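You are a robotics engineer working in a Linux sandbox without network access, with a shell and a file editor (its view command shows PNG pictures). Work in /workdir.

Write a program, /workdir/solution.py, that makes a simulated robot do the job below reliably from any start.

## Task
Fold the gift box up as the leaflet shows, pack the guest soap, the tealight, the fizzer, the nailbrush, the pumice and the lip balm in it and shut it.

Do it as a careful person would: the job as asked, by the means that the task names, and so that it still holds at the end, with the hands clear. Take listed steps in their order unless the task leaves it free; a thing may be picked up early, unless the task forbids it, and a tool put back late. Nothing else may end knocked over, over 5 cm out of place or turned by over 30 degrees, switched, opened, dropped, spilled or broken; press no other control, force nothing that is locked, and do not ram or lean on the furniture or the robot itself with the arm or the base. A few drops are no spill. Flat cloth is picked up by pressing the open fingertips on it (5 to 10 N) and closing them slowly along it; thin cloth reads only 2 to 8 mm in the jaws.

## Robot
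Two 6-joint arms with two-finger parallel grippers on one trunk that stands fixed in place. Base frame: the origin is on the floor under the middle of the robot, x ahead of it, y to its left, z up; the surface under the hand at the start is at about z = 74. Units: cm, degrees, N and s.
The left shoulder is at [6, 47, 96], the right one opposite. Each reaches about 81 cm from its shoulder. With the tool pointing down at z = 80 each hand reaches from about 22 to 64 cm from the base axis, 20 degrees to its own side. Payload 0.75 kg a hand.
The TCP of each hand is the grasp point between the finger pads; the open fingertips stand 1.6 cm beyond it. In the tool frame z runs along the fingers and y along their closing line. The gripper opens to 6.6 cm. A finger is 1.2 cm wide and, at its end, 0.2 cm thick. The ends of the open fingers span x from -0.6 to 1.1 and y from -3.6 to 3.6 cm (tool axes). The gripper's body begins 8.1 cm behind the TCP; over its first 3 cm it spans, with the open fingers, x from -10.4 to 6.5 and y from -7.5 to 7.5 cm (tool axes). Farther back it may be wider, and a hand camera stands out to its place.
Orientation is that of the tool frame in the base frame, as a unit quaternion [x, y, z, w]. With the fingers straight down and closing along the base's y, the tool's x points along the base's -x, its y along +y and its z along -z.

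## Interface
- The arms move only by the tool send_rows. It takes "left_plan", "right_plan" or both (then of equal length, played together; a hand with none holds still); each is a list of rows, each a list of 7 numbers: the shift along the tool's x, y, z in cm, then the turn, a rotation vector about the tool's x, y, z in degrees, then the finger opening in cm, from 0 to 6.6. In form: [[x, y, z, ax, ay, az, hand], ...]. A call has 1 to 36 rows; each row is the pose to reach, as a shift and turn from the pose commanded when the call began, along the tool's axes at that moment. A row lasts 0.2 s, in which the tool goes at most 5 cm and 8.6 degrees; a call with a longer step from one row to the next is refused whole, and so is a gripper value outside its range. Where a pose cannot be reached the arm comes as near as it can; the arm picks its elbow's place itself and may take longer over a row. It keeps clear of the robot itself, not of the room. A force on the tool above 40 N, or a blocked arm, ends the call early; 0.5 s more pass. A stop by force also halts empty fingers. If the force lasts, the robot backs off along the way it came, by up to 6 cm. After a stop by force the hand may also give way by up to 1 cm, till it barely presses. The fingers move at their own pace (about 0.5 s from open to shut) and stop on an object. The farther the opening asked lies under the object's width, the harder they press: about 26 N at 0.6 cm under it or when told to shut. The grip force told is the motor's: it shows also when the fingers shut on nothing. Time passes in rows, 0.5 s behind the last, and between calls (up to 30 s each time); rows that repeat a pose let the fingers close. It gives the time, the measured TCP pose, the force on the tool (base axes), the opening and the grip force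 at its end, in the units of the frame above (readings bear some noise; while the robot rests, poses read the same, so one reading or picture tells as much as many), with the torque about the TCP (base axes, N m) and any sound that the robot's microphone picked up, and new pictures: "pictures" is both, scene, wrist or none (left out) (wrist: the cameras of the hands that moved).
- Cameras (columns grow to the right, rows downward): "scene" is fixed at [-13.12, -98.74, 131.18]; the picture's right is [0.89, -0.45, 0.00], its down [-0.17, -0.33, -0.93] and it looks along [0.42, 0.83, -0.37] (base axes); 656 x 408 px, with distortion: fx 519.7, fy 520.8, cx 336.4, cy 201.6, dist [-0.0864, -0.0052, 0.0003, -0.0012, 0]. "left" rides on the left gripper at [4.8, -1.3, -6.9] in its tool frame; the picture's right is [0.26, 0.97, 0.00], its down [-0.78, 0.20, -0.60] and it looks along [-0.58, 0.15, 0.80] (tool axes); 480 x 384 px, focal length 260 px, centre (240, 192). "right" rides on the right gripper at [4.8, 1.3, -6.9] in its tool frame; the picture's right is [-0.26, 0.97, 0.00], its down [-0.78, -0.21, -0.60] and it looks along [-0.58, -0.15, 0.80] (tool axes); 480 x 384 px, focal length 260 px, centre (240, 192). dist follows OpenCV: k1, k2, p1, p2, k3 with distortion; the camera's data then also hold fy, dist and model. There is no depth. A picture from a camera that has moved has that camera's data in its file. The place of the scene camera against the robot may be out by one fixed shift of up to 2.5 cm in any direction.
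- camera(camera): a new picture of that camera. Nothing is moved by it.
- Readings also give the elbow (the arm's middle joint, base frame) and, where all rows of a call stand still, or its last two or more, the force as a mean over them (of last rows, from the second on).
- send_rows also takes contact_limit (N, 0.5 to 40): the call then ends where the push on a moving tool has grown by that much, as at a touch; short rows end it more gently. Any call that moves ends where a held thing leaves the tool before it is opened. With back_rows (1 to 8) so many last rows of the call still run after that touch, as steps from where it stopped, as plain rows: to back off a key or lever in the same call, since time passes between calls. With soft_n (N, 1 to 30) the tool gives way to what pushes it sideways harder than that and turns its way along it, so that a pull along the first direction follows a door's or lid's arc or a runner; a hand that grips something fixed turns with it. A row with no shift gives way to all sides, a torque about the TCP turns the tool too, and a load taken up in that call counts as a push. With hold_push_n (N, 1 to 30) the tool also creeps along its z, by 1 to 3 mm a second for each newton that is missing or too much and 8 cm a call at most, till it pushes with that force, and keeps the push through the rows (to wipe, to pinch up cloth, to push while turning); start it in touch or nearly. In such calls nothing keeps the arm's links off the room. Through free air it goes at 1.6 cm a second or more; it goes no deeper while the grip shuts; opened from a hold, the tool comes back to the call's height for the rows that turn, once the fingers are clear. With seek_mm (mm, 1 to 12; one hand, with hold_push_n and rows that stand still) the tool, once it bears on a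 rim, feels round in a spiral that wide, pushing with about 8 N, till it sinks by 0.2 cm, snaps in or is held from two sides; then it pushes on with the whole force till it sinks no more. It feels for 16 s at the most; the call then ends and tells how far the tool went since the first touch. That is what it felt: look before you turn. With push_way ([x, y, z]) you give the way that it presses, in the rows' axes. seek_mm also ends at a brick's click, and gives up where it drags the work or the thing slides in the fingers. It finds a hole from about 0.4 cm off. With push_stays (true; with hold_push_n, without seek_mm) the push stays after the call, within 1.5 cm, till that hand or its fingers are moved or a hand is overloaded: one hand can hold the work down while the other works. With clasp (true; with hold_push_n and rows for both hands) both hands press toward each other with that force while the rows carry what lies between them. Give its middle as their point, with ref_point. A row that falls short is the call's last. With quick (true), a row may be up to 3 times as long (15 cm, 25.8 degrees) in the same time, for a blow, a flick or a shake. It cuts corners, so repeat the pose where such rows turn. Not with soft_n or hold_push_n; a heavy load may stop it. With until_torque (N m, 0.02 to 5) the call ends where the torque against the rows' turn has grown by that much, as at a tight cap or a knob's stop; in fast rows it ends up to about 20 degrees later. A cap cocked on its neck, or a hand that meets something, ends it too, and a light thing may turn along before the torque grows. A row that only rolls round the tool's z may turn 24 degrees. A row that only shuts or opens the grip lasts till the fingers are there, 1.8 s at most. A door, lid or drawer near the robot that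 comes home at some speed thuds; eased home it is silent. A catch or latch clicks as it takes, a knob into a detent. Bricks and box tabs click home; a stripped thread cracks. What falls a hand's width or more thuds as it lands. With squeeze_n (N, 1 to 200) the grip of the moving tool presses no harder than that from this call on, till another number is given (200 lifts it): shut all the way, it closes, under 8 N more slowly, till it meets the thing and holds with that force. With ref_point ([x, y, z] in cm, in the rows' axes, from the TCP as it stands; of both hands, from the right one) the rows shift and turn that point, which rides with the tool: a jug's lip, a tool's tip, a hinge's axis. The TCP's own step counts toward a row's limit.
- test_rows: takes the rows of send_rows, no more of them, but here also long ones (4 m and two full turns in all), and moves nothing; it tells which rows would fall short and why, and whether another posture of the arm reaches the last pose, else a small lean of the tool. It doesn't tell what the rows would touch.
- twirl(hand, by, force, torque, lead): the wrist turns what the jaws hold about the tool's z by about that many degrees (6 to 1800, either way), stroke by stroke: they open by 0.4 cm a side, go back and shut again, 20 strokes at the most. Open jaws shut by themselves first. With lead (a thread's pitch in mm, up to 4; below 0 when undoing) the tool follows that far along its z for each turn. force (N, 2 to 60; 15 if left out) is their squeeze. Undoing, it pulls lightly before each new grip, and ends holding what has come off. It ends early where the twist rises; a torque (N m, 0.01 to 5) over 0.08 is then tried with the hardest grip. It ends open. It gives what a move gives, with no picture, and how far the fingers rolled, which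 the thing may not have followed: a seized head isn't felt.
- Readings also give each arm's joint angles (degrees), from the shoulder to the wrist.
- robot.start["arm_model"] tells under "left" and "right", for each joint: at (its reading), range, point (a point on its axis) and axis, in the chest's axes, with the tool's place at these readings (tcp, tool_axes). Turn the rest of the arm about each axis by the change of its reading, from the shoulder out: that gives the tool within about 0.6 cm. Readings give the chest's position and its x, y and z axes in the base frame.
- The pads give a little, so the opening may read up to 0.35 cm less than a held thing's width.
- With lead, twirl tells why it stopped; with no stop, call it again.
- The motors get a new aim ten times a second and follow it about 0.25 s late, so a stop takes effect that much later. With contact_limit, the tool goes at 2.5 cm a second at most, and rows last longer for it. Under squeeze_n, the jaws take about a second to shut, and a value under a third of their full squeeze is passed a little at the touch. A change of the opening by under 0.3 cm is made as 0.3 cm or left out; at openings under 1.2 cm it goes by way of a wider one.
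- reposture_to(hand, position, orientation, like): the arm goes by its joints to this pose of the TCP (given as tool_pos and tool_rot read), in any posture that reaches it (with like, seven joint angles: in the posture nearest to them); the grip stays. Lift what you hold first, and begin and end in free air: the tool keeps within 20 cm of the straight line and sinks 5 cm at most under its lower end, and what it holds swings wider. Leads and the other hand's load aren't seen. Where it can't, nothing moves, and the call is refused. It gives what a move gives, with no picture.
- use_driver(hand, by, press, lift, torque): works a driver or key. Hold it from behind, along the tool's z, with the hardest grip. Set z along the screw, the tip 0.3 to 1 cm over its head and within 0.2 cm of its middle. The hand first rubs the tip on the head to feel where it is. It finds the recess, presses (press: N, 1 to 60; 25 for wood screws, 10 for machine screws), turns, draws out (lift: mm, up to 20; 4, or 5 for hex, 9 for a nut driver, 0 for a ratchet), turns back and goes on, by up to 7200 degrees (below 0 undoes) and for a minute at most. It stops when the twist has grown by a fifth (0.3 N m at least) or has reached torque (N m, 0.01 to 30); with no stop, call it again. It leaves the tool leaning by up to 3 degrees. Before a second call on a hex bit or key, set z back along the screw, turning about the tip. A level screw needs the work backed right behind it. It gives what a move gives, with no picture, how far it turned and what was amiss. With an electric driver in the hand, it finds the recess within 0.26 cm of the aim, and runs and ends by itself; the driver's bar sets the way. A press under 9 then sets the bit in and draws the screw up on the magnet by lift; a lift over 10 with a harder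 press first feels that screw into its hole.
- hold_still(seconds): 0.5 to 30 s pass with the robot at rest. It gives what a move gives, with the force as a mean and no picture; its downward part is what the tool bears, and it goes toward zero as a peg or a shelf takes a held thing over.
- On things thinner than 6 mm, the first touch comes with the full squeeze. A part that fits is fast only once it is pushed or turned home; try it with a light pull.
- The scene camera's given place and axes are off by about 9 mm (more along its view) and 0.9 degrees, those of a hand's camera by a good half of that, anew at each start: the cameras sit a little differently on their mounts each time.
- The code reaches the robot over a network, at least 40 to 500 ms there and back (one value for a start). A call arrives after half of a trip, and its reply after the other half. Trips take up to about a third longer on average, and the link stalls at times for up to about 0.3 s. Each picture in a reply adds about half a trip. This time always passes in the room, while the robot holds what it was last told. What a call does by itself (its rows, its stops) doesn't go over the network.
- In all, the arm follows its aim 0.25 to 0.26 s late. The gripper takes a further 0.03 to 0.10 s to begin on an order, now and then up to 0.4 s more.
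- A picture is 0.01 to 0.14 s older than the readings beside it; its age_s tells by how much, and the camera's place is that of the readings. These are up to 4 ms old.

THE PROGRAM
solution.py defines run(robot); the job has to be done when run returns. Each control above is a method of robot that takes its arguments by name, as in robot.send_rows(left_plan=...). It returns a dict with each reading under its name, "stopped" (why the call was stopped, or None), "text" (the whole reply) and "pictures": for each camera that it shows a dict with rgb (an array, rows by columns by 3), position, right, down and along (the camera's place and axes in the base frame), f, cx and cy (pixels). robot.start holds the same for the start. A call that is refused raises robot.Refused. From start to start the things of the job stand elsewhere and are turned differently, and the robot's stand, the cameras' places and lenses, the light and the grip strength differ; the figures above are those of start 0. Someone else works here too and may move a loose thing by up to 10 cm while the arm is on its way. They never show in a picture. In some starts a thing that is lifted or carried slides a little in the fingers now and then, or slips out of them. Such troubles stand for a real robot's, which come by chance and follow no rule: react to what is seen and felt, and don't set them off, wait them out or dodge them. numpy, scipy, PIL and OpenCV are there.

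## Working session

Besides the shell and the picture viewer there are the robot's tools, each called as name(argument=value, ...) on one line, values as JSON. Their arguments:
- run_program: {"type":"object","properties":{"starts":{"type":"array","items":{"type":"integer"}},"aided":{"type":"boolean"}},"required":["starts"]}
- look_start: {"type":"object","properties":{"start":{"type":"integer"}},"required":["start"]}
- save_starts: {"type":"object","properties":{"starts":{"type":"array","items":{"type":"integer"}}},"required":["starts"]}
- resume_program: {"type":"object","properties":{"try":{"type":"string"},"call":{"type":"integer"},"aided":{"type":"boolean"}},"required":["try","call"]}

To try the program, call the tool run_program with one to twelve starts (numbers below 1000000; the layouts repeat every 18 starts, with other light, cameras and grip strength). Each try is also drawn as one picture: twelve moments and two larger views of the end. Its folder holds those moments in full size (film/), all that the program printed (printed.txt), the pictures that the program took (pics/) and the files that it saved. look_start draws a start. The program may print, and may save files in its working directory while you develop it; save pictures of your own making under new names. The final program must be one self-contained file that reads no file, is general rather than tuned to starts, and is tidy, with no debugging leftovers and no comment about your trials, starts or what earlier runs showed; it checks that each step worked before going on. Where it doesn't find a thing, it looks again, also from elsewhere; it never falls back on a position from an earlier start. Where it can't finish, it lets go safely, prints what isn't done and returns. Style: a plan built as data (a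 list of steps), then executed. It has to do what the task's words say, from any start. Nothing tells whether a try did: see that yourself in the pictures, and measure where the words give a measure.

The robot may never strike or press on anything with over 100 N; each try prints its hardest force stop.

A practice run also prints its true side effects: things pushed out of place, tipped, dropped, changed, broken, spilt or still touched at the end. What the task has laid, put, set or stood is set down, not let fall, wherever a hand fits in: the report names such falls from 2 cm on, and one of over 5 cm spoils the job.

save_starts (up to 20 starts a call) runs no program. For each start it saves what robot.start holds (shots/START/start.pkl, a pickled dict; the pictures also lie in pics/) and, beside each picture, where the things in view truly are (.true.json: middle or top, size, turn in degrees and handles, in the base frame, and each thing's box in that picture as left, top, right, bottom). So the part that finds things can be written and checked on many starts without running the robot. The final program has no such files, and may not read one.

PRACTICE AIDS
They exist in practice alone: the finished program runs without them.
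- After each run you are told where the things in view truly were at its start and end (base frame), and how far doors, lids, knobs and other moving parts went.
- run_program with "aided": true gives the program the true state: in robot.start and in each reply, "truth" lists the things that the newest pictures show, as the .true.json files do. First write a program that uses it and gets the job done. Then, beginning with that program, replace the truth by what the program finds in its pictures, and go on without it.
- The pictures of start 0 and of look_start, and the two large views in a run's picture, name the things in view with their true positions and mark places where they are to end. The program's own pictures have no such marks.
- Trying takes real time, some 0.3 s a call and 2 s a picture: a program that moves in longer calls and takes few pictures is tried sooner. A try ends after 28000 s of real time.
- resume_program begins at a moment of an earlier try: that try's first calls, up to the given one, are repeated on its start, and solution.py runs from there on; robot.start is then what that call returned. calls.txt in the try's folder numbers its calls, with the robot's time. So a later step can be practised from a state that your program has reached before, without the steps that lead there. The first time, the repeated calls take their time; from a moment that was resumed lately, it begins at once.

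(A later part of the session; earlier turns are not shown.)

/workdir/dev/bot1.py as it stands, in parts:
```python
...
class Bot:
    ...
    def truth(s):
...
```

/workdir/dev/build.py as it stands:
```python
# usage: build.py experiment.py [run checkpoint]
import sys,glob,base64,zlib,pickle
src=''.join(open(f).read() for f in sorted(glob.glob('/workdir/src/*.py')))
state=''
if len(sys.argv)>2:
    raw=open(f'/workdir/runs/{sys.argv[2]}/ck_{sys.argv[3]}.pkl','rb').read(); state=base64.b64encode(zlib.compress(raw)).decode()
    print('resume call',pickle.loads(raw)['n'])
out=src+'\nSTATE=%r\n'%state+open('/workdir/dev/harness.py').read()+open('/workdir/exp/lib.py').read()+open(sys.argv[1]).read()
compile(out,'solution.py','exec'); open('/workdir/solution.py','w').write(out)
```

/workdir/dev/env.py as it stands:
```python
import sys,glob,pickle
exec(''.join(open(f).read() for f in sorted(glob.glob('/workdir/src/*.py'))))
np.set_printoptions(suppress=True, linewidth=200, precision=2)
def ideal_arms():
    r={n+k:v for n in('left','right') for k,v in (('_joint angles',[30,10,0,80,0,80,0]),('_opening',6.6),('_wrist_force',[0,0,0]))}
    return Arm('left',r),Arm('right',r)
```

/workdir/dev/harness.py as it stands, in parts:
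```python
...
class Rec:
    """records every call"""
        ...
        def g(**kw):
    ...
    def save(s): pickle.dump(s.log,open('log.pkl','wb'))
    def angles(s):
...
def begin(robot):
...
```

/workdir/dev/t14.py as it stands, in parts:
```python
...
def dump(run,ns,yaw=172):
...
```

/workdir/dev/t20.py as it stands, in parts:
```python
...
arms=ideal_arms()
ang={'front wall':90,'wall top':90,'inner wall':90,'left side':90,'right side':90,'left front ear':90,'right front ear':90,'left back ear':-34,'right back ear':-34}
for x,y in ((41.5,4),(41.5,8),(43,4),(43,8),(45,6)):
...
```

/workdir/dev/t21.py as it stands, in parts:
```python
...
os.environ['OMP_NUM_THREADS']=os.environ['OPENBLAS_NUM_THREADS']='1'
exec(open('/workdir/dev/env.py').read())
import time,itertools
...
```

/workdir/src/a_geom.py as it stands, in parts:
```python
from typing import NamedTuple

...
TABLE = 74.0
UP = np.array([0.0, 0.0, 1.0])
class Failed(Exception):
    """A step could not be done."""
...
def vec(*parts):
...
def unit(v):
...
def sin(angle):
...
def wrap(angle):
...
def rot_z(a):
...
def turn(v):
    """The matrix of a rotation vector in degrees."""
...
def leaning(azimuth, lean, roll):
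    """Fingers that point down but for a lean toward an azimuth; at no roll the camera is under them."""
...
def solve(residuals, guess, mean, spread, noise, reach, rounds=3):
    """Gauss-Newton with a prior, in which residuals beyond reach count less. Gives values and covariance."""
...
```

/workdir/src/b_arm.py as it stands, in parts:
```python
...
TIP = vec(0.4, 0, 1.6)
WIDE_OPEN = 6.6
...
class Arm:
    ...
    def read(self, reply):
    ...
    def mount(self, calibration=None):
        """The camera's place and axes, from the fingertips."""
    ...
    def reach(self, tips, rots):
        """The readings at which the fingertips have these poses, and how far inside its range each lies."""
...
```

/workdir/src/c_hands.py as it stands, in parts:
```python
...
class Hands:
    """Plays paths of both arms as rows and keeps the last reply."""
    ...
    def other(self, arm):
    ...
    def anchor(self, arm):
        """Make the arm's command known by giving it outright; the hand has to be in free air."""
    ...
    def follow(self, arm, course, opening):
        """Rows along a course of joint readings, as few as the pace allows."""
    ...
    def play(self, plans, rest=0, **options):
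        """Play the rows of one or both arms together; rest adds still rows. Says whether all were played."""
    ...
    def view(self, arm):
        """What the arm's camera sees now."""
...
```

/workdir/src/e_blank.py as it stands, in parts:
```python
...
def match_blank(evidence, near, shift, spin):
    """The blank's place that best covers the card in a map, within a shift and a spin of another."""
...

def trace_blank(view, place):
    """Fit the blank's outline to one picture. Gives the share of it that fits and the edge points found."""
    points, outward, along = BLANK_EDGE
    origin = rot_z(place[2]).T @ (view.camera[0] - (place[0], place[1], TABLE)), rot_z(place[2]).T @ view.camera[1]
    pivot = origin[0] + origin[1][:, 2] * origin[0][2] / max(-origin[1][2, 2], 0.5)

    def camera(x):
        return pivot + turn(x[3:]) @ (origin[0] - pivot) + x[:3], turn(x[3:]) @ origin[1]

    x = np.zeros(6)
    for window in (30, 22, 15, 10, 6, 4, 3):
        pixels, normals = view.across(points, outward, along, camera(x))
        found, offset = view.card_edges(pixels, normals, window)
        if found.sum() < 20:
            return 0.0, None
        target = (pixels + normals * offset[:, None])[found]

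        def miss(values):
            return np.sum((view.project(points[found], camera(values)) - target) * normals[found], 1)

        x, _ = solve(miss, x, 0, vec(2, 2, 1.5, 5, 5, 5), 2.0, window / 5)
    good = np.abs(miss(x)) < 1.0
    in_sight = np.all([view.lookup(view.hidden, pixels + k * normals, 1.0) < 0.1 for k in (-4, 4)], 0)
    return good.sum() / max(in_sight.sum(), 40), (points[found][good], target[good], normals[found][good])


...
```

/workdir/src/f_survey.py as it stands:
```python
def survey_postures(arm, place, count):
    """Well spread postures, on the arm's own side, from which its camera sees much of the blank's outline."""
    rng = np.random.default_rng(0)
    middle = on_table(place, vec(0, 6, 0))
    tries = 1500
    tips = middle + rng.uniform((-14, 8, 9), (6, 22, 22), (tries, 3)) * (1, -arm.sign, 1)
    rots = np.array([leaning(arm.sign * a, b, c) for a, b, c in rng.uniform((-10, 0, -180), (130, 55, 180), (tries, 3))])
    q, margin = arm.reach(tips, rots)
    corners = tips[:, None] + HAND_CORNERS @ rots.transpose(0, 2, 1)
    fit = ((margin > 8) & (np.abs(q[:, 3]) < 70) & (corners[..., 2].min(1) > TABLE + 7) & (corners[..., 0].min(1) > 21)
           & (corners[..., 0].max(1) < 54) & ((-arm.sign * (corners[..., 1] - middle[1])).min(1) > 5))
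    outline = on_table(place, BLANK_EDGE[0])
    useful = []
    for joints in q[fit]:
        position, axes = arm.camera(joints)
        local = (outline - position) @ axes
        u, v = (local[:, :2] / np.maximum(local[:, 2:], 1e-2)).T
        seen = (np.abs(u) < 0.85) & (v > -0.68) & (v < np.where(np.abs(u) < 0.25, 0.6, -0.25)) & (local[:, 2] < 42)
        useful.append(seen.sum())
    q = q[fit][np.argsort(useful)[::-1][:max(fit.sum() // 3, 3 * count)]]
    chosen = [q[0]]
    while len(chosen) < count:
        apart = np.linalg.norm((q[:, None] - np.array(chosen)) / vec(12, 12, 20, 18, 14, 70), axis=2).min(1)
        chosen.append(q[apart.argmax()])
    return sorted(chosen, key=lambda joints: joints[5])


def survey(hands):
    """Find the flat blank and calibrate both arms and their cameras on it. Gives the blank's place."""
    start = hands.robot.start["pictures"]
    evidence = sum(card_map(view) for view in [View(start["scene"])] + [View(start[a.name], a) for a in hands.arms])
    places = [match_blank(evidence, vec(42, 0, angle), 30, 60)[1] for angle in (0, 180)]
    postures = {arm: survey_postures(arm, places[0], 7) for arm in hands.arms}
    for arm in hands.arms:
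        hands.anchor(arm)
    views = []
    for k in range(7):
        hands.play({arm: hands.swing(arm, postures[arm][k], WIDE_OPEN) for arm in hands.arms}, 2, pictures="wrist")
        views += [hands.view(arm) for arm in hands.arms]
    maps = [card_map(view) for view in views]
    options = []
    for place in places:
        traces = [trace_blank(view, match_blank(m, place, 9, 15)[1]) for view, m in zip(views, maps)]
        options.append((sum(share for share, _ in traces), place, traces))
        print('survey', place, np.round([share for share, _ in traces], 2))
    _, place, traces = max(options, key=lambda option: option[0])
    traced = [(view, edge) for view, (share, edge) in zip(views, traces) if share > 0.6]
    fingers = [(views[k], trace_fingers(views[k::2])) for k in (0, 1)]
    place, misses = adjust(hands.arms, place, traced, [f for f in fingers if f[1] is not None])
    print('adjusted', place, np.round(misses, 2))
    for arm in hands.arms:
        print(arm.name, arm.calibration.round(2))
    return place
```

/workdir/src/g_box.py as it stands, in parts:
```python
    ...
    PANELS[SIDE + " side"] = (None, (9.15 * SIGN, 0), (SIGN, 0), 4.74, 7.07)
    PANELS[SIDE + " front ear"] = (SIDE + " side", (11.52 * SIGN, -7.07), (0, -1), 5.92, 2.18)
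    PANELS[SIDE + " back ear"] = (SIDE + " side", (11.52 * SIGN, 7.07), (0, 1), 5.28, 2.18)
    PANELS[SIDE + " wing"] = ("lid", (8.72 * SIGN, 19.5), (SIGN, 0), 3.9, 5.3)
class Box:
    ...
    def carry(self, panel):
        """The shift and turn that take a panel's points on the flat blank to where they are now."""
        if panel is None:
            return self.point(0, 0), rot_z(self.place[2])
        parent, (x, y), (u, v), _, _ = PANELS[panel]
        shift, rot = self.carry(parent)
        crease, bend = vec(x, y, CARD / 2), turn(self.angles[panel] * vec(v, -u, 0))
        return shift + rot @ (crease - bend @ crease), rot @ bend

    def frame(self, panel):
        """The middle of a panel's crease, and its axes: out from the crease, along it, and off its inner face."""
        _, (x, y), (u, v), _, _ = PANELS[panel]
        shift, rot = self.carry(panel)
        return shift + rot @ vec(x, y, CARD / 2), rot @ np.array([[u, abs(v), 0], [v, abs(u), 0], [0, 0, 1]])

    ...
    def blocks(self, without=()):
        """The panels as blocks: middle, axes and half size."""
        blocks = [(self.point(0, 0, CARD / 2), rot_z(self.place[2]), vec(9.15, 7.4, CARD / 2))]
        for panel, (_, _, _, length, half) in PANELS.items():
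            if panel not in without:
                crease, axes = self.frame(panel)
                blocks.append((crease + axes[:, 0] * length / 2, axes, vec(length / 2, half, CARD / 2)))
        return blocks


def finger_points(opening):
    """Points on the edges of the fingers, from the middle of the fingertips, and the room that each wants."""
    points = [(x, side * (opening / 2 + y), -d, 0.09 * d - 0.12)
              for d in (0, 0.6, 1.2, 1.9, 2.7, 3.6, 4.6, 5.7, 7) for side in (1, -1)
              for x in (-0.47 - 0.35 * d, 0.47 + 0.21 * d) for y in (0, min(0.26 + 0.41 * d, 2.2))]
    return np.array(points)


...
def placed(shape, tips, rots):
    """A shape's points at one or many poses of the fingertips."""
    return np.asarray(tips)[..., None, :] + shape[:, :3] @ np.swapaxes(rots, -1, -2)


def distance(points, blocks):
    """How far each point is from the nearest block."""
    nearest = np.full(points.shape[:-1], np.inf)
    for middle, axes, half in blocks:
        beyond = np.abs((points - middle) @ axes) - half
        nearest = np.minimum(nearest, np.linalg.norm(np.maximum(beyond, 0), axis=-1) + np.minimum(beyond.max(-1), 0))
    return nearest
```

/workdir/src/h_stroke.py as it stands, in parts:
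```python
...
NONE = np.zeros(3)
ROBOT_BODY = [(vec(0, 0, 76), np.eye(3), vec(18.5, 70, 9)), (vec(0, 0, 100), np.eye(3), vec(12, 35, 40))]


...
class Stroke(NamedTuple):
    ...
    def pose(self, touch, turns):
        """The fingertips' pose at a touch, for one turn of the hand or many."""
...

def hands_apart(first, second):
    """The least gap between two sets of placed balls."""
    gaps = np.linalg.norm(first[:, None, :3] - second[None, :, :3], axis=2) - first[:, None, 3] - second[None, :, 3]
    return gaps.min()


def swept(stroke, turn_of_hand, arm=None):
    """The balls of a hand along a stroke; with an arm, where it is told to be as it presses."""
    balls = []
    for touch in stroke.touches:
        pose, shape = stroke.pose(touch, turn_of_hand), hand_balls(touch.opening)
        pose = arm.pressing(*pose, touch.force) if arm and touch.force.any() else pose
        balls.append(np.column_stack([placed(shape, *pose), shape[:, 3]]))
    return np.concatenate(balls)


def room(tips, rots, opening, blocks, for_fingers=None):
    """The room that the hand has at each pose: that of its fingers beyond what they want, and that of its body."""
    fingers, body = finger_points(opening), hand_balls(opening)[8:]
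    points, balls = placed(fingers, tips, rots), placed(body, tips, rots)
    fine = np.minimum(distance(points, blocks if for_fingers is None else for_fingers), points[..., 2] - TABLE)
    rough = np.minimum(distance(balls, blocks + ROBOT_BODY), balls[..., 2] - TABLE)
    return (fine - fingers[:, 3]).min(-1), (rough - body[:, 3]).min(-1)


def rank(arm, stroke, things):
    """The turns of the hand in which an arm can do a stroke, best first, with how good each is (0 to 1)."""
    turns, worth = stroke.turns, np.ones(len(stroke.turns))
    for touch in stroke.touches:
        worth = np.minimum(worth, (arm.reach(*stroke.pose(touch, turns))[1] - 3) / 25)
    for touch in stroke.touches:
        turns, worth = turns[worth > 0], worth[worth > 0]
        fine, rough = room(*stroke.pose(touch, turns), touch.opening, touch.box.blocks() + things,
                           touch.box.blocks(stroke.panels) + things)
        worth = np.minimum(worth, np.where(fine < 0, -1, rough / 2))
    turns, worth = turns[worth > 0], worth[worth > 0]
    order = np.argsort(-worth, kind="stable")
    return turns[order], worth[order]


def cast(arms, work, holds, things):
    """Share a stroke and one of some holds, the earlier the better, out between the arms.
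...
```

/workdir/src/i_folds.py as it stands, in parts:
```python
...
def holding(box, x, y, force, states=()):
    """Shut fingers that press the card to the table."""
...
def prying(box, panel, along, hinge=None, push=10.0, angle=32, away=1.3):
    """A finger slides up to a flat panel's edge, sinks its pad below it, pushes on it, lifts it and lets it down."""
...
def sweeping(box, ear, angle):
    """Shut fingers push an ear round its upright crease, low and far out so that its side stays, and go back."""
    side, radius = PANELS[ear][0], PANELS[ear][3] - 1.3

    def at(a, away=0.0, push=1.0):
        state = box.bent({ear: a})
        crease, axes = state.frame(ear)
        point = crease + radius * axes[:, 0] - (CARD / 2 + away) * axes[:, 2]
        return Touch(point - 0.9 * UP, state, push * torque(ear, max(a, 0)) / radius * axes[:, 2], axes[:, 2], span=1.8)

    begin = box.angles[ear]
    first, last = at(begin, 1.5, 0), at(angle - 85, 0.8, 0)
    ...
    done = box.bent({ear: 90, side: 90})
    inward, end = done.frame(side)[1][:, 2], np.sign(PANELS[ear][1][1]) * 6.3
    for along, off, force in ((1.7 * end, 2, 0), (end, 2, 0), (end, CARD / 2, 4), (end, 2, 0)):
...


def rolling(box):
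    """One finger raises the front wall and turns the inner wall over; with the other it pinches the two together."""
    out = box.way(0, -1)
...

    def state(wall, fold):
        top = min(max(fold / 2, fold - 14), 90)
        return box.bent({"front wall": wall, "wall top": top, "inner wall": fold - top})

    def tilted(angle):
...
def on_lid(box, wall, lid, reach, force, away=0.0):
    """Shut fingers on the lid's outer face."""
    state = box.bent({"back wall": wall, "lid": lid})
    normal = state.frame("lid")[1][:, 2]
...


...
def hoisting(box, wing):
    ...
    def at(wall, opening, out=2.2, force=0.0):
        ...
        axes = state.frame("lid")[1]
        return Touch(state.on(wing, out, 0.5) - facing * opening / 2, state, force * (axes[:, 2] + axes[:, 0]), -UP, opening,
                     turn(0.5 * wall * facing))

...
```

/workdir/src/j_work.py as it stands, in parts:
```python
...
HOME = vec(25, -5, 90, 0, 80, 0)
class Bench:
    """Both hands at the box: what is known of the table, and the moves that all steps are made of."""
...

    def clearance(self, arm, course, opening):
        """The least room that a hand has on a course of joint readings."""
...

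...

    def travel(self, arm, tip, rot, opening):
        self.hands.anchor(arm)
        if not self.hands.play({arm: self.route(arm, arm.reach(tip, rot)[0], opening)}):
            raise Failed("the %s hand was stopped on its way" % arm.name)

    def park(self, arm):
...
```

View /workdir/v/a.png

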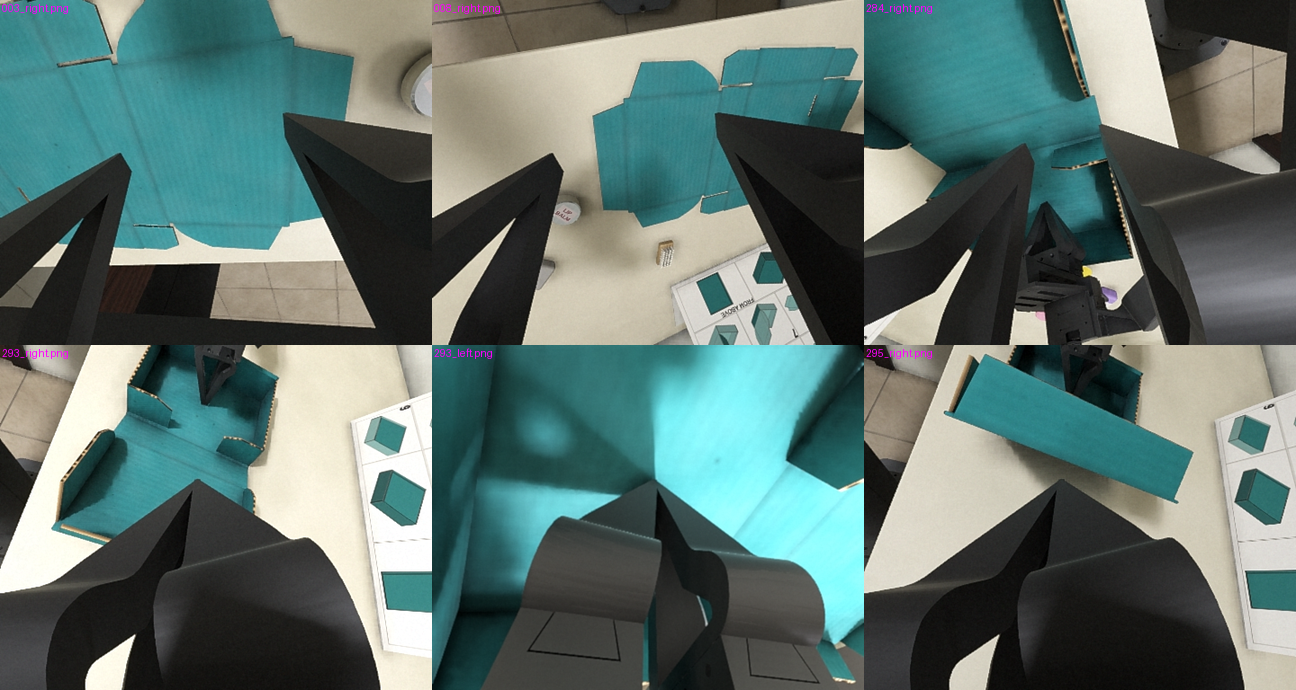

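```bash
cd /workdir; cp -r src src_old; rm src/g_box.py src/e_blank.py src/f_survey.py src/d_view.py
cat > src/d_box.py <<'E'


# ---------------------------------------------------------------- the box

CARD = 0.3


class Panel:
    """A piece of the flat blank in the box's own axes, x across the box and y toward the lid.
    The first two corners are the ends of the crease that joins it to its parent."""

    def __init__(self, parent, *corners):
        self.parent = parent
        self.corners = np.array([(x, y, CARD / 2) for x, y in corners])
        self.crease = self.corners[:2].mean(0)
        along = np.abs(unit(self.corners[1] - self.corners[0]))
        out = unit((self.corners[2] - self.crease) * (1 - along))
        self.axes = np.column_stack([out, along, UP])
        self.length, self.half, _ = ((self.corners - self.crease) @ self.axes).max(0)

    def edges(self):
        """The ends of each edge and the way out of the panel there."""
        for a, b in zip(self.corners, np.roll(self.corners, -1, 0)):
            normal = unit(np.cross(b - a, UP))
            yield a, b, normal * np.sign(normal @ (a - self.corners.mean(0)))


def whole(parent, *corners):
    """A panel across the box's middle, from its corners on one side."""
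    first, *others = corners
    return Panel(parent, (-first[0], first[1]), *corners, *((-x, y) for x, y in reversed(others)))


def pair(name, parent, *corners):
    """A panel on each side of the box, from its corners on the right."""
    return {side + " " + name: Panel(parent.replace("its", side), *((sign * x, y) for x, y in corners))
            for side, sign in (("right", 1), ("left", -1))}


PANELS = {"base": whole(None, (9.15, -7.4), (9.15, 7.42)),
          "front wall": whole("base", (9.15, -7.4), (9.15, -12.11)),
          "wall top": whole("front wall", (8.82, -12.11), (8.8, -12.77)),
          "inner wall": whole("wall top", (8.8, -12.77), (8.64, -17.4)),
          **pair("tab", "inner wall", (3.4, -17.4), (6.4, -17.4), (6.4, -17.7), (3.4, -17.7)),
          **pair("side", "base", (9.15, -7.07), (9.15, 7.07), (13.89, 7.07), (13.89, -7.07)),
          **pair("front ear", "its side", (9.35, -7.07), (13.7, -7.07), (13.7, -11), (12.8, -12.99), (9.35, -12.99)),
          **pair("back ear", "its side", (9.35, 7.07), (13.7, 7.07), (13.7, 10.4), (12.7, 12.35), (9.35, 12.35)),
          "back wall": whole("base", (9.15, 7.42), (9.15, 12.11)),
          "lid": whole("back wall", (8.72, 12.11), (8.72, 25.9)),
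          **pair("wing", "lid", (8.72, 12.4), (8.72, 25.22), (12.62, 23.62), (12.62, 16.85), (11.65, 15.03),
                 (10.68, 13.72), (9.6, 12.87)),
          "flap": whole("lid", (8.2, 25.9), (7.12, 29.8))}


def family(panel):
    """A panel and all that hang on it."""
    return [panel] + [name for child in PANELS if PANELS[child].parent == panel for name in family(child)]


class Box:
    """Where the box lies (x, y and turn) and how far each crease is bent."""

    def __init__(self, place, angles=None):
        self.place = np.array(place, float)
        self.angles = dict.fromkeys(PANELS, 0.0) | (angles or {})
        self.carried = {"base": (vec(place[0], place[1], TABLE), rot_z(place[2]))}

    def bent(self, angles):
        return Box(self.place, self.angles | angles)

    def at(self, place):
        return Box(place, self.angles)

    def point(self, x, y, z=0.0):
        return self.carried["base"][0] + self.way(x, y, z)

    def way(self, x, y, z=0.0):
        return self.carried["base"][1] @ (x, y, z)

    def carry(self, name):
        """The shift and turn that take a panel's points on the flat blank to where they are now."""
        if name not in self.carried:
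            panel = PANELS[name]
            shift, rot = self.carry(panel.parent)
            bend = turn(self.angles[name] * vec(panel.axes[1, 0], -panel.axes[0, 0], 0))
            self.carried[name] = shift + rot @ (panel.crease - bend @ panel.crease), rot @ bend
        return self.carried[name]

    def frame(self, name):
        """The middle of a panel's crease, and its axes: out from the crease, along it, and off its inner face."""
        shift, rot = self.carry(name)
        return shift + rot @ PANELS[name].crease, rot @ PANELS[name].axes

    def on(self, name, out, along=0.0, off=0.0):
        crease, axes = self.frame(name)
        return crease + axes @ (out, along, off)

    def corners(self, name):
        shift, rot = self.carry(name)
        return shift + PANELS[name].corners @ rot.T

    def blocks(self, without=()):
        """The panels as blocks: middle, axes and half size."""
        return [(self.on(name, panel.length / 2), self.frame(name)[1], vec(panel.length / 2, panel.half, CARD / 2))
                for name, panel in PANELS.items() if name not in without and "tab" not in name]


# ---------------------------------------------------------------- the hands' shape and what is in their way

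ROBOT_BODY = [(vec(0, 0, 76), np.eye(3), vec(18.5, 70, 9)), (vec(0, 0, 100), np.eye(3), vec(12, 35, 40))]


def finger_points(opening):
    """Points on the edges of the fingers, from the middle of the fingertips, and the room that each wants."""
    points = [(x, side * (opening / 2 + y), -d, 0.09 * d - 0.12)
              for side in (1, -1) for d in (0, 0.6, 1.2, 1.9, 2.7, 3.6, 4.6, 5.7, 7)
              for x in (-0.47 - 0.35 * d, 0.47 + 0.21 * d) for y in (0, min(0.26 + 0.41 * d, 2.2))]
    return np.array(points)


def hand_balls(opening):
    """Balls that fill the hand: middle and radius. The first eight are the fingers."""
    fingers = [(-0.07 * d, side * (opening / 2 + 0.6 * r), -d, r) for d, r in ((1, 0.8), (3, 1.4), (5.5, 2), (8, 2.2))
               for side in (1, -1)]
    rail = [(-0.4, y, -11.2, 2.3) for y in (-5.6, -2.8, 0, 2.8, 5.6)]
    return np.array(fingers + rail + [(-8.4, 0, -11, 3), (-4.5, 0, -12.5, 2.5), (4.4, 0, -9.3, 2.6),
                                      (0, 0, -14.5, 3.7), (0, 0, -18, 3.5), (0, 0, -21.6, 3.5)])


def placed(shape, tips, rots):
    """A shape's points at one or many poses of the fingertips."""
    return np.asarray(tips)[..., None, :] + shape[:, :3] @ np.swapaxes(rots, -1, -2)


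def distance(points, blocks):
    """How far each point is from the nearest block."""
    flat = points.reshape(-1, 3)
    nearest = np.full(len(flat), np.inf)
    for middle, axes, half in blocks:
        x, y, z = np.abs(axes.T @ flat.T - (middle @ axes)[:, None]) - half[:, None]
        outside = np.sqrt(np.maximum(x, 0) ** 2 + np.maximum(y, 0) ** 2 + np.maximum(z, 0) ** 2)
        nearest = np.minimum(nearest, outside + np.minimum(np.maximum(np.maximum(x, y), z), 0))
    return nearest.reshape(points.shape[:-1])


def room(tips, rots, opening, blocks, for_fingers=None):
    """The room that the hand has at each pose: that of its fingers beyond what they want, and that of its body."""
    fingers, body = finger_points(opening), hand_balls(opening)[8:]
    points, balls = placed(fingers, tips, rots), placed(body, tips, rots)
    fine = np.minimum(distance(points, blocks if for_fingers is None else for_fingers), points[..., 2] - TABLE)
    rough = np.minimum(distance(balls, blocks + ROBOT_BODY), balls[..., 2] - TABLE)
    return (fine - fingers[:, 3]).min(-1), (rough - body[:, 3]).min(-1)


def apart(tips, rots, opening, other):
    """The gap between a hand at each pose and the other arm's hand as it stands."""
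    mine, theirs = hand_balls(opening), hand_balls(other.opening)
    gaps = cdist(placed(mine, tips, rots).reshape(-1, 3), placed(theirs, *other.pose())) - theirs[:, 3]
    return (gaps.min(1).reshape(len(tips), -1) - mine[:, 3]).min(1)
E
cat > src/e_view.py <<'E'


# ---------------------------------------------------------------- pictures

GRID_CORNER = vec(-10, -75)
GRID_SIZE = 130, 150


class View:
    """A picture with its camera, and which of its pixels are card and which are robot."""

    def __init__(self, picture, arm=None):
        self.arm = arm
        self.rgb = np.asarray(picture["rgb"])
        self.focal = vec(picture["f"], picture.get("fy", picture["f"]))
        self.centre = vec(picture["cx"], picture["cy"])
        self.dist = picture.get("dist")
        colour = self.rgb.astype(np.float32)
        self.chroma = (colour[..., 1] + colour[..., 2]) / 2 - colour[..., 0]
        self.value = colour.max(2)
        self.teal = np.clip(2 * self.chroma / (self.value + 8), 0, 1)
        self.card = self.teal > 0.5
        dark = cv2.morphologyEx(((self.value < 78) & ~self.card).astype(np.uint8), cv2.MORPH_OPEN, np.ones((7, 7)))
        if arm is None:
            self.camera = (np.array(picture["position"], float),
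                           np.column_stack([picture[k] for k in ("right", "down", "along")]))
        else:
            self.joints = arm.joints.copy()
            self.camera = arm.camera(self.joints)
            for finger in np.split(finger_points(arm.gap)[:, :3], 2):
                hull = cv2.convexHull(np.clip(self.project(finger, arm.mount()), -9999, 9999).astype(np.int32))
                cv2.fillConvexPoly(dark, hull, 1)
        self.hidden = (cv2.dilate(dark, np.ones((7, 7))) > 0).astype(np.float32)

    def project(self, points, camera=None):
        place, axes = camera or self.camera
        local = (points - place) @ axes
        flat = local[..., :2] / np.maximum(local[..., 2:], 1e-2)
        if self.dist is not None:
            r2 = np.minimum(np.sum(flat ** 2, -1, keepdims=True), 1.5)
            flat = flat * (1 + self.dist[0] * r2 + self.dist[1] * r2 ** 2)
        return self.centre + self.focal * flat

    def rays(self, pixels, camera=None):
        flat = (pixels - self.centre) / self.focal
        return np.concatenate([flat, np.ones(flat.shape[:-1] + (1,))], -1) @ (camera or self.camera)[1].T

    def lookup(self, image, pixels, outside=0.0):
        return map_coordinates(np.asarray(image, np.float32), [pixels[..., 1] - 0.5, pixels[..., 0] - 0.5],
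                               order=1, cval=outside)

    def across(self, points, outward, along, camera=None):
        """The pixels of edge points and the picture's directions square to the edge and out of it."""
        pixels = self.project(points, camera)
        tangent = self.project(points + 0.02 * along, camera) - pixels
        normal = np.column_stack([tangent[:, 1], -tangent[:, 0]])
        normal /= np.linalg.norm(normal, axis=1, keepdims=True) + 1e-9
        side = np.sum(normal * (self.project(points + 0.02 * outward, camera) - pixels), 1)
        return pixels, normal * np.where(side < 0, -1, 1)[:, None]

    def card_edges(self, pixels, normals, window):
        """Where the card ends along each normal, nearest to the pixel: which were found, and their offsets."""
        steps = np.arange(-window - 3, window + 3.01, 0.5)
        ray = pixels[:, None] + normals[:, None] * steps[None, :, None]
        card = self.lookup(self.card, ray) >= 0.5
        free = self.lookup(self.hidden, ray, 1.0) < 0.1
        edge = card[:, 6:-7] & ~card[:, 7:-6] & card[:, :-13] & ~card[:, 12:-1] & free[:, 12:-1] & free[:, 7:-6]
        nearest = np.where(edge, np.abs(steps[6:-7]), 1e3).argmin(1)
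        profile = np.take_along_axis(self.lookup(self.chroma, ray), nearest[:, None] + np.arange(13), 1)
        share = np.clip(profile / np.maximum(profile[:, :2].mean(1, keepdims=True), 1), 0, 1)
        return edge.any(1), steps[nearest] - 0.25 + 0.5 * share.sum(1)

    def card_map(self):
        """The table from above, a cell a centimetre: 1 where the view shows card, -1 where it shows none."""
        x, y = np.meshgrid(*(np.arange(n) for n in GRID_SIZE), indexing="ij")
        pixels = self.project(np.dstack([x + GRID_CORNER[0], y + GRID_CORNER[1], np.full(x.shape, TABLE)]))
        return self.lookup(np.where(self.card, 1.0, self.hidden - 1), pixels)


def match_box(evidence, box, eye, shift, spin):
    """The place, within a shift and a spin of its own, where the box as seen from an eye best covers a card map."""
    best = -np.inf, None
    for angle in box.place[2] + np.arange(-spin, spin + 0.1, 3):
        mask = np.zeros((65, 65), np.uint8)
        turned = box.at((*box.place[:2], angle))
        for name in PANELS:
            sight = turned.corners(name) - eye
            shadow = eye + sight * (TABLE - eye[2]) / np.minimum(sight[:, 2:], -1)
            cells = (shadow[:, :2] - box.place[:2] + 32)[:, ::-1]
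            cv2.fillConvexPoly(mask, np.round(cells * 16).astype(np.int32), 255, cv2.LINE_AA, 4)
        score = cv2.matchTemplate(evidence, cv2.erode(mask, np.ones((2, 2))) / np.float32(255), cv2.TM_CCORR)
        x, y = np.meshgrid(*(np.arange(n) + 31.5 + c for n, c in zip(score.shape, GRID_CORNER)), indexing="ij")
        away = np.hypot(x - box.place[0], y - box.place[1]) / shift
        score = np.where(away > 1, -np.inf, score - 4 * away ** 2 - 4 * ((angle - box.place[2]) / spin) ** 2)
        k = np.unravel_index(score.argmax(), score.shape)
        if score[k] > best[0]:
            best = score[k], vec(x[k], y[k], wrap(angle))
    return best[1]


LOOKS = np.array([leaning(azimuth, lean, roll) for lean in (8, 22, 36, 50) for azimuth in range(0, 360, 30)
                  for roll in range(-180, 180, 20)])


def in_sight(places, axes, targets):
    """Which targets a hand's camera at each of some poses sees past its open fingers."""
    local = (targets - places[:, None]) @ axes
    u, v = np.moveaxis(local[..., :2] / np.maximum(local[..., 2:], 1e-2), -1, 0)
    return (np.abs(u) < 0.85) & (v > -0.68) & (v < np.where(np.abs(u) < 0.25, 0.6, -0.28))


def vantages(arm, other, targets, blocks, ranges):
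    """Free postures from which an arm's camera looks down at some targets, and which of them it sees from each."""
    place, axes = arm.mount()
    sight = np.concatenate([LOOKS @ axes @ unit((0, v, 1)) for v in (-0.45, 0.0)])
    steep = sight[:, 2] < -0.8
    rots = np.concatenate([np.concatenate([LOOKS, LOOKS])[steep]] * len(ranges))
    eyes = np.concatenate([targets.mean(0) - sight[steep] * reach for reach in ranges])
    tips = eyes - rots @ place
    q, margin = arm.reach(tips, rots)
    fit = np.flatnonzero((margin > 8) & (np.abs(q[:, 3]) < 80))
    if len(fit):
        fit = fit[np.min([*room(tips[fit], rots[fit], WIDE_OPEN, blocks),
                          apart(tips[fit], rots[fit], WIDE_OPEN, other) - 1], 0) > 3]
    seen = in_sight(eyes[fit], rots[fit] @ axes, targets)
    ways = targets - eyes[fit, None]
    balls = hand_balls(other.opening)
    for middle, radius in zip(placed(balls, *other.pose()), balls[:, 3]):
        offset = (middle - eyes[fit])[:, None]
        share = np.clip(np.sum(offset * ways, -1) / np.sum(ways ** 2, -1), 0, 1)
        seen &= np.linalg.norm(offset - share[..., None] * ways, axis=-1) > radius + 0.5
    return q[fit], seen
E
cat > src/f_track.py <<'E'


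# ---------------------------------------------------------------- following the box in pictures

def edge_samples():
    """Points on the edges of both faces of each panel, the ways out and along there, and the panel's number."""
    samples = [(a + (b - a) * t + face * UP, normal, unit(b - a), (k, k, k))
               for k, panel in enumerate(PANELS.values()) for a, b, normal in panel.edges()
               for count in [int(np.linalg.norm(b - a) / 0.6)] for t in (np.arange(count) + 0.5) / max(count, 1)
               for face in (CARD / 2, -CARD / 2)]
    points, outward, along, owner = np.array(samples).transpose(1, 0, 2)
    return points, outward, along, owner[:, 0].astype(int)


def panel_planes():
    """Nine planes round each panel: their normals, a point on each, and whether it is a cut edge."""
    planes = []
    for name, panel in PANELS.items():
        creases = [other.crease for other in PANELS.values() if other.parent == name] + [panel.crease]
        own = [(normal, a, not any(abs((c - (a + b) / 2) @ normal) < 0.01 and np.linalg.norm(c - (a + b) / 2) < 1
                                   for c in creases)) for a, b, normal in panel.edges()]
        own += [(face * UP, panel.crease + face * UP * CARD / 2, False) for face in (1, -1)]
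        planes.append(own + own[-1:] * (9 - len(own)))
    return [np.array([[plane[k] for plane in own] for own in planes]) for k in range(3)]


EDGE_POINTS, EDGE_OUTWARD, EDGE_ALONG, EDGE_OWNER = edge_samples()
PLANE_NORMALS, PLANE_POINTS, PLANE_CUT = panel_planes()


def edges_of(names):
    return np.flatnonzero(np.isin(EDGE_OWNER, [list(PANELS).index(name) for name in names]))


def edge_points(box, chosen):
    """Some edge samples in the base frame, and their panels' turns."""
    shifts, rots = (np.array(part)[EDGE_OWNER[chosen]] for part in zip(*map(box.carry, PANELS)))
    return shifts + np.einsum("nij,nj->ni", rots, EDGE_POINTS[chosen]), rots


def shoot(box, eye, rays):
    """How many of its lengths each ray goes till it meets the box, and whether it meets a printed face."""
    shifts, rots = map(np.array, zip(*map(box.carry, PANELS)))
    normals = np.einsum("pij,pkj->kpi", rots, PLANE_NORMALS)
    ahead = np.sum(normals * (shifts + np.einsum("pij,pkj->kpi", rots, PLANE_POINTS) - eye), -1)
    rate = normals @ rays.T
    meet = ahead[..., None] / np.where(np.abs(rate) < 1e-9, 1e-9, rate)
    entering = np.where(rate < 0, meet, -np.inf)
    enter = entering.max(0)
    depth = np.where((enter < np.where(rate < 0, np.inf, meet).min(0)) & (enter > 0), enter, np.inf)
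    first = depth.argmin(0)
    plane = entering[:, first, np.arange(len(rays))].argmax(0)
    return depth.min(0), np.isfinite(depth.min(0)) & ~PLANE_CUT[first, plane]


def outline(view, box, chosen, camera):
    """Those edge samples at which the picture should show a printed face end: numbers, pixels and ways out."""
    points, rots = edge_points(box, chosen)
    outward, along = (np.einsum("nij,nj->ni", rots, ways[chosen]) for ways in (EDGE_OUTWARD, EDGE_ALONG))
    pixels, normals = view.across(points, outward, along, camera)
    keep = np.all([view.lookup(view.hidden, pixels + k * normals, 1.0) < 0.1 for k in (-3, 3)], 0)
    keep[keep] = shoot(box, camera[0], points[keep] - camera[0])[0] > 0.995
    chosen, pixels, normals = chosen[keep], pixels[keep], normals[keep]
    inner, outer = (shoot(box, camera[0], view.rays(pixels + k * normals, camera))[1] for k in (-0.7, 0.7))
    keep = inner != outer
    return chosen[keep], pixels[keep], (normals * np.where(inner, 1, -1)[:, None])[keep]


def face_ends(view, pixels, normals, window):
    """How sharply a printed face ends near each pixel, and how far along the normal."""
    steps = np.arange(-window - 1.5, window + 1.51, 0.5)
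    ray = pixels[:, None] + normals[:, None] * steps[None, :, None]
    level = np.mean([view.lookup(view.teal, ray + k * (normals[:, None, ::-1] * (1, -1))) for k in (-2, 0, 2)], 0)
    fall = (level[:, :-4] - level[:, 4:]) * (view.lookup(view.hidden, ray[:, 2:-2], 1.0) < 0.1)
    peak = 1 + (np.minimum(fall, 0.45) + 0.05 * fall - 0.15 * np.abs(steps[2:-2]) / window)[:, 1:-1].argmax(1)
    near = np.clip(peak[:, None] + np.arange(-3, 4), 0, fall.shape[1] - 1)
    weight = np.maximum(np.take_along_axis(fall, near, 1), 1e-3) ** 2
    return np.sqrt(weight.max(1)), np.sum(weight * steps[2 + near], 1) / weight.sum(1)


def scan(view, box, name, doubt):
    """The angle of a crease, within some doubt of its own, that a picture bears out best, or None."""
    chosen, best = edges_of(family(name)), (3.0, None)
    for angle in box.angles[name] + np.arange(-doubt, doubt + 0.1, 2.5):
        if -80 < angle < 175:
            _, pixels, normals = outline(view, box.bent({name: angle}), chosen, view.camera)
            sharp, offset = face_ends(view, pixels, normals, 3)
            score = np.sum(np.minimum(sharp / 0.4, 1) * (1 - np.abs(offset) / 8) - 0.4)
            best = max(best, (score, angle), key=lambda option: option[0])
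    return best[1]


def refine(view, box, doubts, shift, windows):
    """Fit the place and the creases that are in doubt by a few degrees to a picture.
    Gives the box, the doubts that are left and the share of its outline that fits."""
    lost = {name for crease, doubt in doubts.items() if doubt > 12 for name in family(crease)}
    free = [name for name, doubt in doubts.items() if doubt > 0 and name not in lost]
    chosen = edges_of([name for name in PANELS if name not in lost])
    pivot = box.point(0, 0)

    def state(x):
        tilt = turn((x[4], x[5], 0))
        return (Box(x[:3], box.angles | dict(zip(free, x[6:]))),
                (pivot + tilt @ (view.camera[0] - pivot) + x[3] * UP, tilt @ view.camera[1]))

    x = mean = vec(*box.place, 0, 0, 0, *(box.angles[name] for name in free))
    spread = vec(shift, shift, 3 * shift, 0.2, 0.5, 0.5, *(doubts[name] for name in free))
    for window in windows:
        seen, pixels, normals = outline(view, state(x)[0], chosen, state(x)[1])
        sharp, offset = face_ends(view, pixels, normals, window)
        found = sharp > 0.25
        if found.sum() < 12:
            return box, doubts, 0.0
        target = (pixels + normals * offset[:, None])[found]

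        def miss(values):
            now, camera = state(values)
            return np.sum((view.project(edge_points(now, seen[found])[0], camera) - target) * normals[found], 1)

        x, covariance = solve(miss, x, mean, spread, 2.5, max(window / 4, 1), 2)
    left = dict(zip(free, np.sqrt(np.diag(covariance))[6:]))
    return state(x)[0], doubts | left, np.sum(np.abs(miss(x)) < 1.3) / max(len(seen), 30)


def track(view, box, doubts, shift):
    """Fit the box to a picture, from a place that may be out by a shift and creases that are in doubt.
    Gives the box, the doubts that are left and the share of its outline that fits."""
    box, doubts = refine(view, box, doubts, shift, (18, 12, 7, 4))[0], dict(doubts)
    for name in PANELS:
        if doubts[name] > 12 and all(doubts[other] <= 12 for other in PANELS if name in family(other)[1:]):
            angle = scan(view, box, name, doubts[name])
            if angle is not None:
                box, doubts[name] = box.bent({name: angle}), 8.0
    return refine(view, box, doubts, shift, (8, 5, 3, 3))
E
cat > src/g_survey.py <<'E'


# ---------------------------------------------------------------- the flat blank and the calibration

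def blank_samples():
    """Points on the flat blank's outline, with the ways out of it and along it."""
    blank = Box((0, 0, 0))
    beyond = EDGE_POINTS + 0.6 * EDGE_OUTWARD + blank.point(0, 0)
    eye = blank.point(0, 6, 1000)
    keep = (EDGE_POINTS[:, 2] > CARD / 2) & np.isinf(shoot(blank, eye, beyond - eye)[0])
    return EDGE_POINTS[keep], EDGE_OUTWARD[keep], EDGE_ALONG[keep]


def finger_samples():
    """Points on the outline of the open fingers, from the fingertips, with the ways out of it and along it."""
    samples = []
    for m in (1, -1):
        for a, b, out, count in (((0.87, 3.56, 1.6), (1.63, 5.04, -2), (1, 0, 0.3), 12),
                                 ((-0.07, 3.27, 1.6), (0.87, 3.27, 1.6), (0, -1, 0), 6),
                                 ((-1.68, 3.71, -3), (-0.07, 3.27, 1.6), (0, -1, 0), 12)):
            a, b, out = (np.array(v) * (1, m, 1) for v in (a, b, out))
            samples += [(a + (b - a) * t - TIP, out, b - a) for t in np.linspace(0.15, 0.85, count)]
    return np.array(samples).transpose(1, 0, 2)


BLANK_EDGE = blank_samples()
FINGER_EDGE = finger_samples()


def on_table(place, points):
    """Points of the box's axes in the base frame; place is its x, y and turn."""
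    return points @ rot_z(place[2]).T + (place[0], place[1], TABLE)


E
python - <<'E'
old=open('/workdir/src_old/e_blank.py').read()
part=old[old.index('def trace_blank'):]
sv=open('/workdir/src_old/f_survey.py').read()
sv=sv.replace('''    outline = on_table(place, BLANK_EDGE[0])
    useful = []
    for joints in q[fit]:
        position, axes = arm.camera(joints)
        local = (outline - position) @ axes
        u, v = (local[:, :2] / np.maximum(local[:, 2:], 1e-2)).T
        seen = (np.abs(u) < 0.85) & (v > -0.68) & (v < np.where(np.abs(u) < 0.25, 0.6, -0.25)) & (local[:, 2] < 42)
        useful.append(seen.sum())
''','''    eyes, axes = map(np.array, zip(*map(arm.camera, q[fit])))
    rim = on_table(place, BLANK_EDGE[0])
    useful = np.sum(in_sight(eyes, axes, rim) & (cdist(eyes, rim) < 48), 1)
''')
sv=sv.replace('card_map(view)','view.card_map()').replace('match_blank(evidence, vec(42, 0, angle), 30, 60)[1]','match_box(evidence, Box((42, 0, angle)), HIGH_ABOVE, 30, 60)').replace('match_blank(m, place, 9, 15)[1]','match_box(m, Box(place), HIGH_ABOVE, 9, 15)')
sv=sv.replace("        print('survey', place, np.round([share for share, _ in traces], 2))\n","").replace("""    print('adjusted', place, np.round(misses, 2))
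    for arm in hands.arms:
        print(arm.name, arm.calibration.round(2))
    return place""","""    print('survey', place, [round(o[0],1) for o in options], len(traced), 'miss %.2f %.2f' % (np.mean(misses), max(misses)), [f[1] is not None for f in fingers])
    return place""")
part=part.replace('in_sight','shown')
s=open('/workdir/src/g_survey.py').read().replace('BLANK_EDGE = blank','HIGH_ABOVE = vec(42, 0, 1000)\nBLANK_EDGE = blank')
open('/workdir/src/g_survey.py','w').write(s+part+sv)
s=open('/workdir/src/h_stroke.py').read()
a=s.index('def room('); b=s.index('def rank(')
s=s[:a]+s[b:]
a=s.index('def hands_apart('); b=s.index('def swept(')
s=s[:a]+s[b:]
s=s.replace('ROBOT_BODY = [(vec(0, 0, 76), np.eye(3), vec(18.5, 70, 9)), (vec(0, 0, 100), np.eye(3), vec(12, 35, 40))]\n','')
open('/workdir/src/h_stroke.py','w').write(s)
import re
s=open('/workdir/src/i_folds.py').read()
s=re.sub(r'PANELS\[([^\]]+)\]\[3\]',r'PANELS[\1].length',s); s=re.sub(r'PANELS\[([^\]]+)\]\[4\]',r'PANELS[\1].half',s); s=re.sub(r'PANELS\[([^\]]+)\]\[0\]',r'PANELS[\1].parent',s)
s=s.replace('PANELS[ear][1][1]','PANELS[ear].crease[1]').replace('state.on(wing, out, 0.5)','state.on(wing, out, 1.2)')
open('/workdir/src/i_folds.py','w').write(s)
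E
cat > /tmp/q.py <<'E'
exec(open('/workdir/dev/env.py').read())
import time
for n,p in PANELS.items(): print(n,p.crease,p.length.round(2),p.half.round(2),p.axes[:,0],PLANE_CUT[list(PANELS).index(n)].astype(int))
print(len(EDGE_POINTS),len(BLANK_EDGE[0]))
A=ideal_arms(); box=Box((42,0,172))
t=time.time(); q,seen=vantages(A[0],A[1],box.corners('right side'),box.blocks(),(24,30)); print(len(q),seen.mean(),time.time()-t)
t=time.time(); w=prying(box,'right side',0); r=cast(A,w,[holding(box,-3,0,24)],[]); print(r[0],time.time()-t)
E
python /tmp/q.py
```

```text
base [ 0.   -7.4   0.15] 14.82 9.15 [0. 1. 0.] [0 0 0 0 0 0 0 0 0]
front wall [ 0.   -7.4   0.15] 4.71 9.15 [ 0. -1.  0.] [0 1 0 1 0 0 0 0 0]
wall top [  0.   -12.11   0.15] 0.66 8.82 [ 0. -1.  0.] [0 1 0 1 0 0 0 0 0]
inner wall [  0.   -12.77   0.15] 4.63 8.8 [ 0. -1.  0.] [0 1 1 1 0 0 0 0 0]
right tab [  4.9  -17.4    0.15] 0.3 1.5 [ 0. -1.  0.] [0 1 1 1 0 0 0 0 0]
left tab [ -4.9  -17.4    0.15] 0.3 1.5 [-0. -1.  0.] [0 1 1 1 0 0 0 0 0]
right side [9.15 0.   0.15] 4.74 7.07 [1. 0. 0.] [0 0 1 0 0 0 0 0 0]
left side [-9.15  0.    0.15] 4.74 7.07 [-1.  0.  0.] [0 0 1 0 0 0 0 0 0]
right front ear [11.52 -7.07  0.15] 5.92 2.18 [ 0. -1.  0.] [0 1 1 1 1 0 0 0 0]
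left front ear [-11.52  -7.07   0.15] 5.92 2.17 [-0. -1.  0.] [0 1 1 1 1 0 0 0 0]
right back ear [11.52  7.07  0.15] 5.28 2.18 [0. 1. 0.] [0 1 1 1 1 0 0 0 0]
left back ear [-11.52   7.07   0.15] 5.28 2.17 [-0.  1.  0.] [0 1 1 1 1 0 0 0 0]
back wall [0.   7.42 0.15] 4.69 9.15 [0. 1. 0.] [0 1 0 1 0 0 0 0 0]
lid [ 0.   12.11  0.15] 13.79 8.72 [0. 1. 0.] [0 0 0 0 0 0 0 0 0]
right wing [ 8.72 18.81  0.15] 3.9 6.41 [1. 0. 0.] [0 1 1 1 1 1 1 0 0]
left wing [-8.72 18.81  0.15] 3.9 6.41 [-1.  0.  0.] [0 1 1 1 1 1 1 0 0]
flap [ 0.   25.9   0.15] 3.9 8.2 [0. 1. 0.] [0 1 1 1 0 0 0 0 0]
1802 243
873 0.7245131729667812 0.02820730209350586
0.5370887633845944 0.25606346130371094
```

```bash
cd /workdir; python - <<'E'
s=open('/workdir/src/j_work.py').read()
a=s.index('    def clearance('); b=s.index('    def travel(')
s=s[:a]+'''    def blocks(self):
        return self.box.blocks() + self.things

    def leg(self, arm, begin, end, opening):
        """A free course between two postures, with the shoulder raised as far as it has to be, or None."""
        times = np.linspace(0, 1, 17)
        for lift in (0, 5, 12, 22, 32):
            course = begin + np.outer(times, end - begin) - np.outer(lift * np.sin(np.pi * times), (0, 1, 0, 0, 0, 0))
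            tips, rots = map(np.array, zip(*map(arm.pose, course)))
            free = np.min([*room(tips, rots, opening, self.blocks()),
                           apart(tips, rots, opening, self.hands.other(arm))], 0)
            if np.all(free > np.minimum(1.5, np.minimum(free[0] + 4 * times, free[-1] + 4 - 4 * times)) - 0.05):
                return course

    def route(self, arm, q, opening):
        """Rows that take an arm through free air to these readings; the fingers move in the middle of the way."""
        def ways_out(joints, gap):
            """Courses that lead from a posture into freer air."""
            yield [joints[None]]
            tip, rot = arm.pose(joints)
            for way in (6 * UP, -7 * rot[:, 2], 6 * UP - 8 * rot[:, 2], 14 * UP, 16 * UP - 12 * rot[:, 2]):
                there, margin = arm.reach(tip + way, rot)
                first = self.leg(arm, joints, there, gap) if margin > 0 else None
                if first is not None:
                    yield [first]
                    second = self.leg(arm, there, np.append(HOME[:5], there[5]), gap)
                    if second is not None:
                        yield [first, second]

        ends = [], []
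        for options in zip_longest(ways_out(arm.aim, arm.opening), ways_out(q, opening)):
            for side, option in enumerate(options):
                if option is None:
                    continue
                ends[side].append(option)
                for out, back in product(*([option] if k == side else ends[k] for k in (0, 1))):
                    middle = self.leg(arm, out[-1][-1], back[-1][-1], max(opening, arm.opening))
                    if middle is not None:
                        parts = ([(course, arm.opening) for course in out] + [(middle, opening)]
                                 + [(course[::-1], opening) for course in back[::-1]])
                        return [row for course, gap in parts if len(course) > 1
                                for row in self.hands.follow(arm, course, gap)]
        raise Failed("the %s hand finds no free way" % arm.name)

'''+s[b:]
s=s.replace('''    def travel(self, arm, tip, rot, opening):
        self.hands.anchor(arm)
        if not self.hands.play({arm: self.route(arm, arm.reach(tip, rot)[0], opening)}):''','''    def travel(self, arm, tip, rot, opening, rest=0):
        self.hands.anchor(arm)
        if not self.hands.play({arm: self.route(arm, arm.reach(tip, rot)[0], opening)}, rest):''')
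open('/workdir/src/j_work.py','w').write(s)
s=open('/workdir/src/a_geom.py').read()
s=s.replace('from typing import','from itertools import product, zip_longest\nfrom typing import')
open('/workdir/src/a_geom.py','w').write(s)
s=open('/workdir/dev/harness.py').read()
s+='''
VIEWS=[]
_view=Hands.view
def _logged(self,arm):
    v=_view(self,arm); rec=self.robot
    VIEWS.append(dict(n=rec.n,arm=arm.name,joints=arm.joints.copy(),gap=arm.gap,cal=arm.calibration.copy(),png=cv2.imencode('.png',v.rgb)[1].tobytes(),f=v.focal,c=v.centre,truth=dict(rec.truth),fresh=list(rec.fresh)))
    return v
Hands.view=_logged
_save=Rec.save
def _both(s):
    _save(s); pickle.dump(dict(views=VIEWS,cal={a.name:a.calibration for a in s.hands.arms}),open('views.pkl','wb'))
Rec.save=_both
'''
open('/workdir/dev/harness.py','w').write(s)
E
cat > exp/e32.py <<'E'
def run(robot):
    rec,hands,st=begin(robot)
    try:
        t0=time.time()
        place=survey(hands); g=rec.truth['gift box']; print('truth off',(place-vec(*g['centre'][:2],g['yaw'])).round(2))
        b=Bench(hands,Box(place)); b.things=[(vec(72,0,88),np.eye(3),vec(14,40,14))]
        for arm in hands.arms: b.park(arm)
        for arm in hands.arms:
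            tg=np.array([(x,-arm.sign*y,TABLE) for x in range(24,77,4) for y in range(10,55,4)])
            q,seen=vantages(arm,hands.other(arm),tg,b.blocks(),(36,44,52)); left=np.ones(len(tg))
            for k in range(3):
                i=(seen@left-0.1*np.abs(q-arm.aim).max(1)).argmax(); left=left*np.where(seen[i],0.2,1)
                b.travel(arm,*arm.pose(q[i]),WIDE_OPEN,2); hands.view(arm)
            print(arm.name,len(q),'unseen %.2f'%(left==1).mean()); b.park(arm)
        print('real %.0f'%(time.time()-t0))
        VIEWS[0]['place']=place
        keep(rec,b,'mapped')
    finally: rec.save()
E
python dev/build.py exp/e32.py
```

```text
(no output)
```

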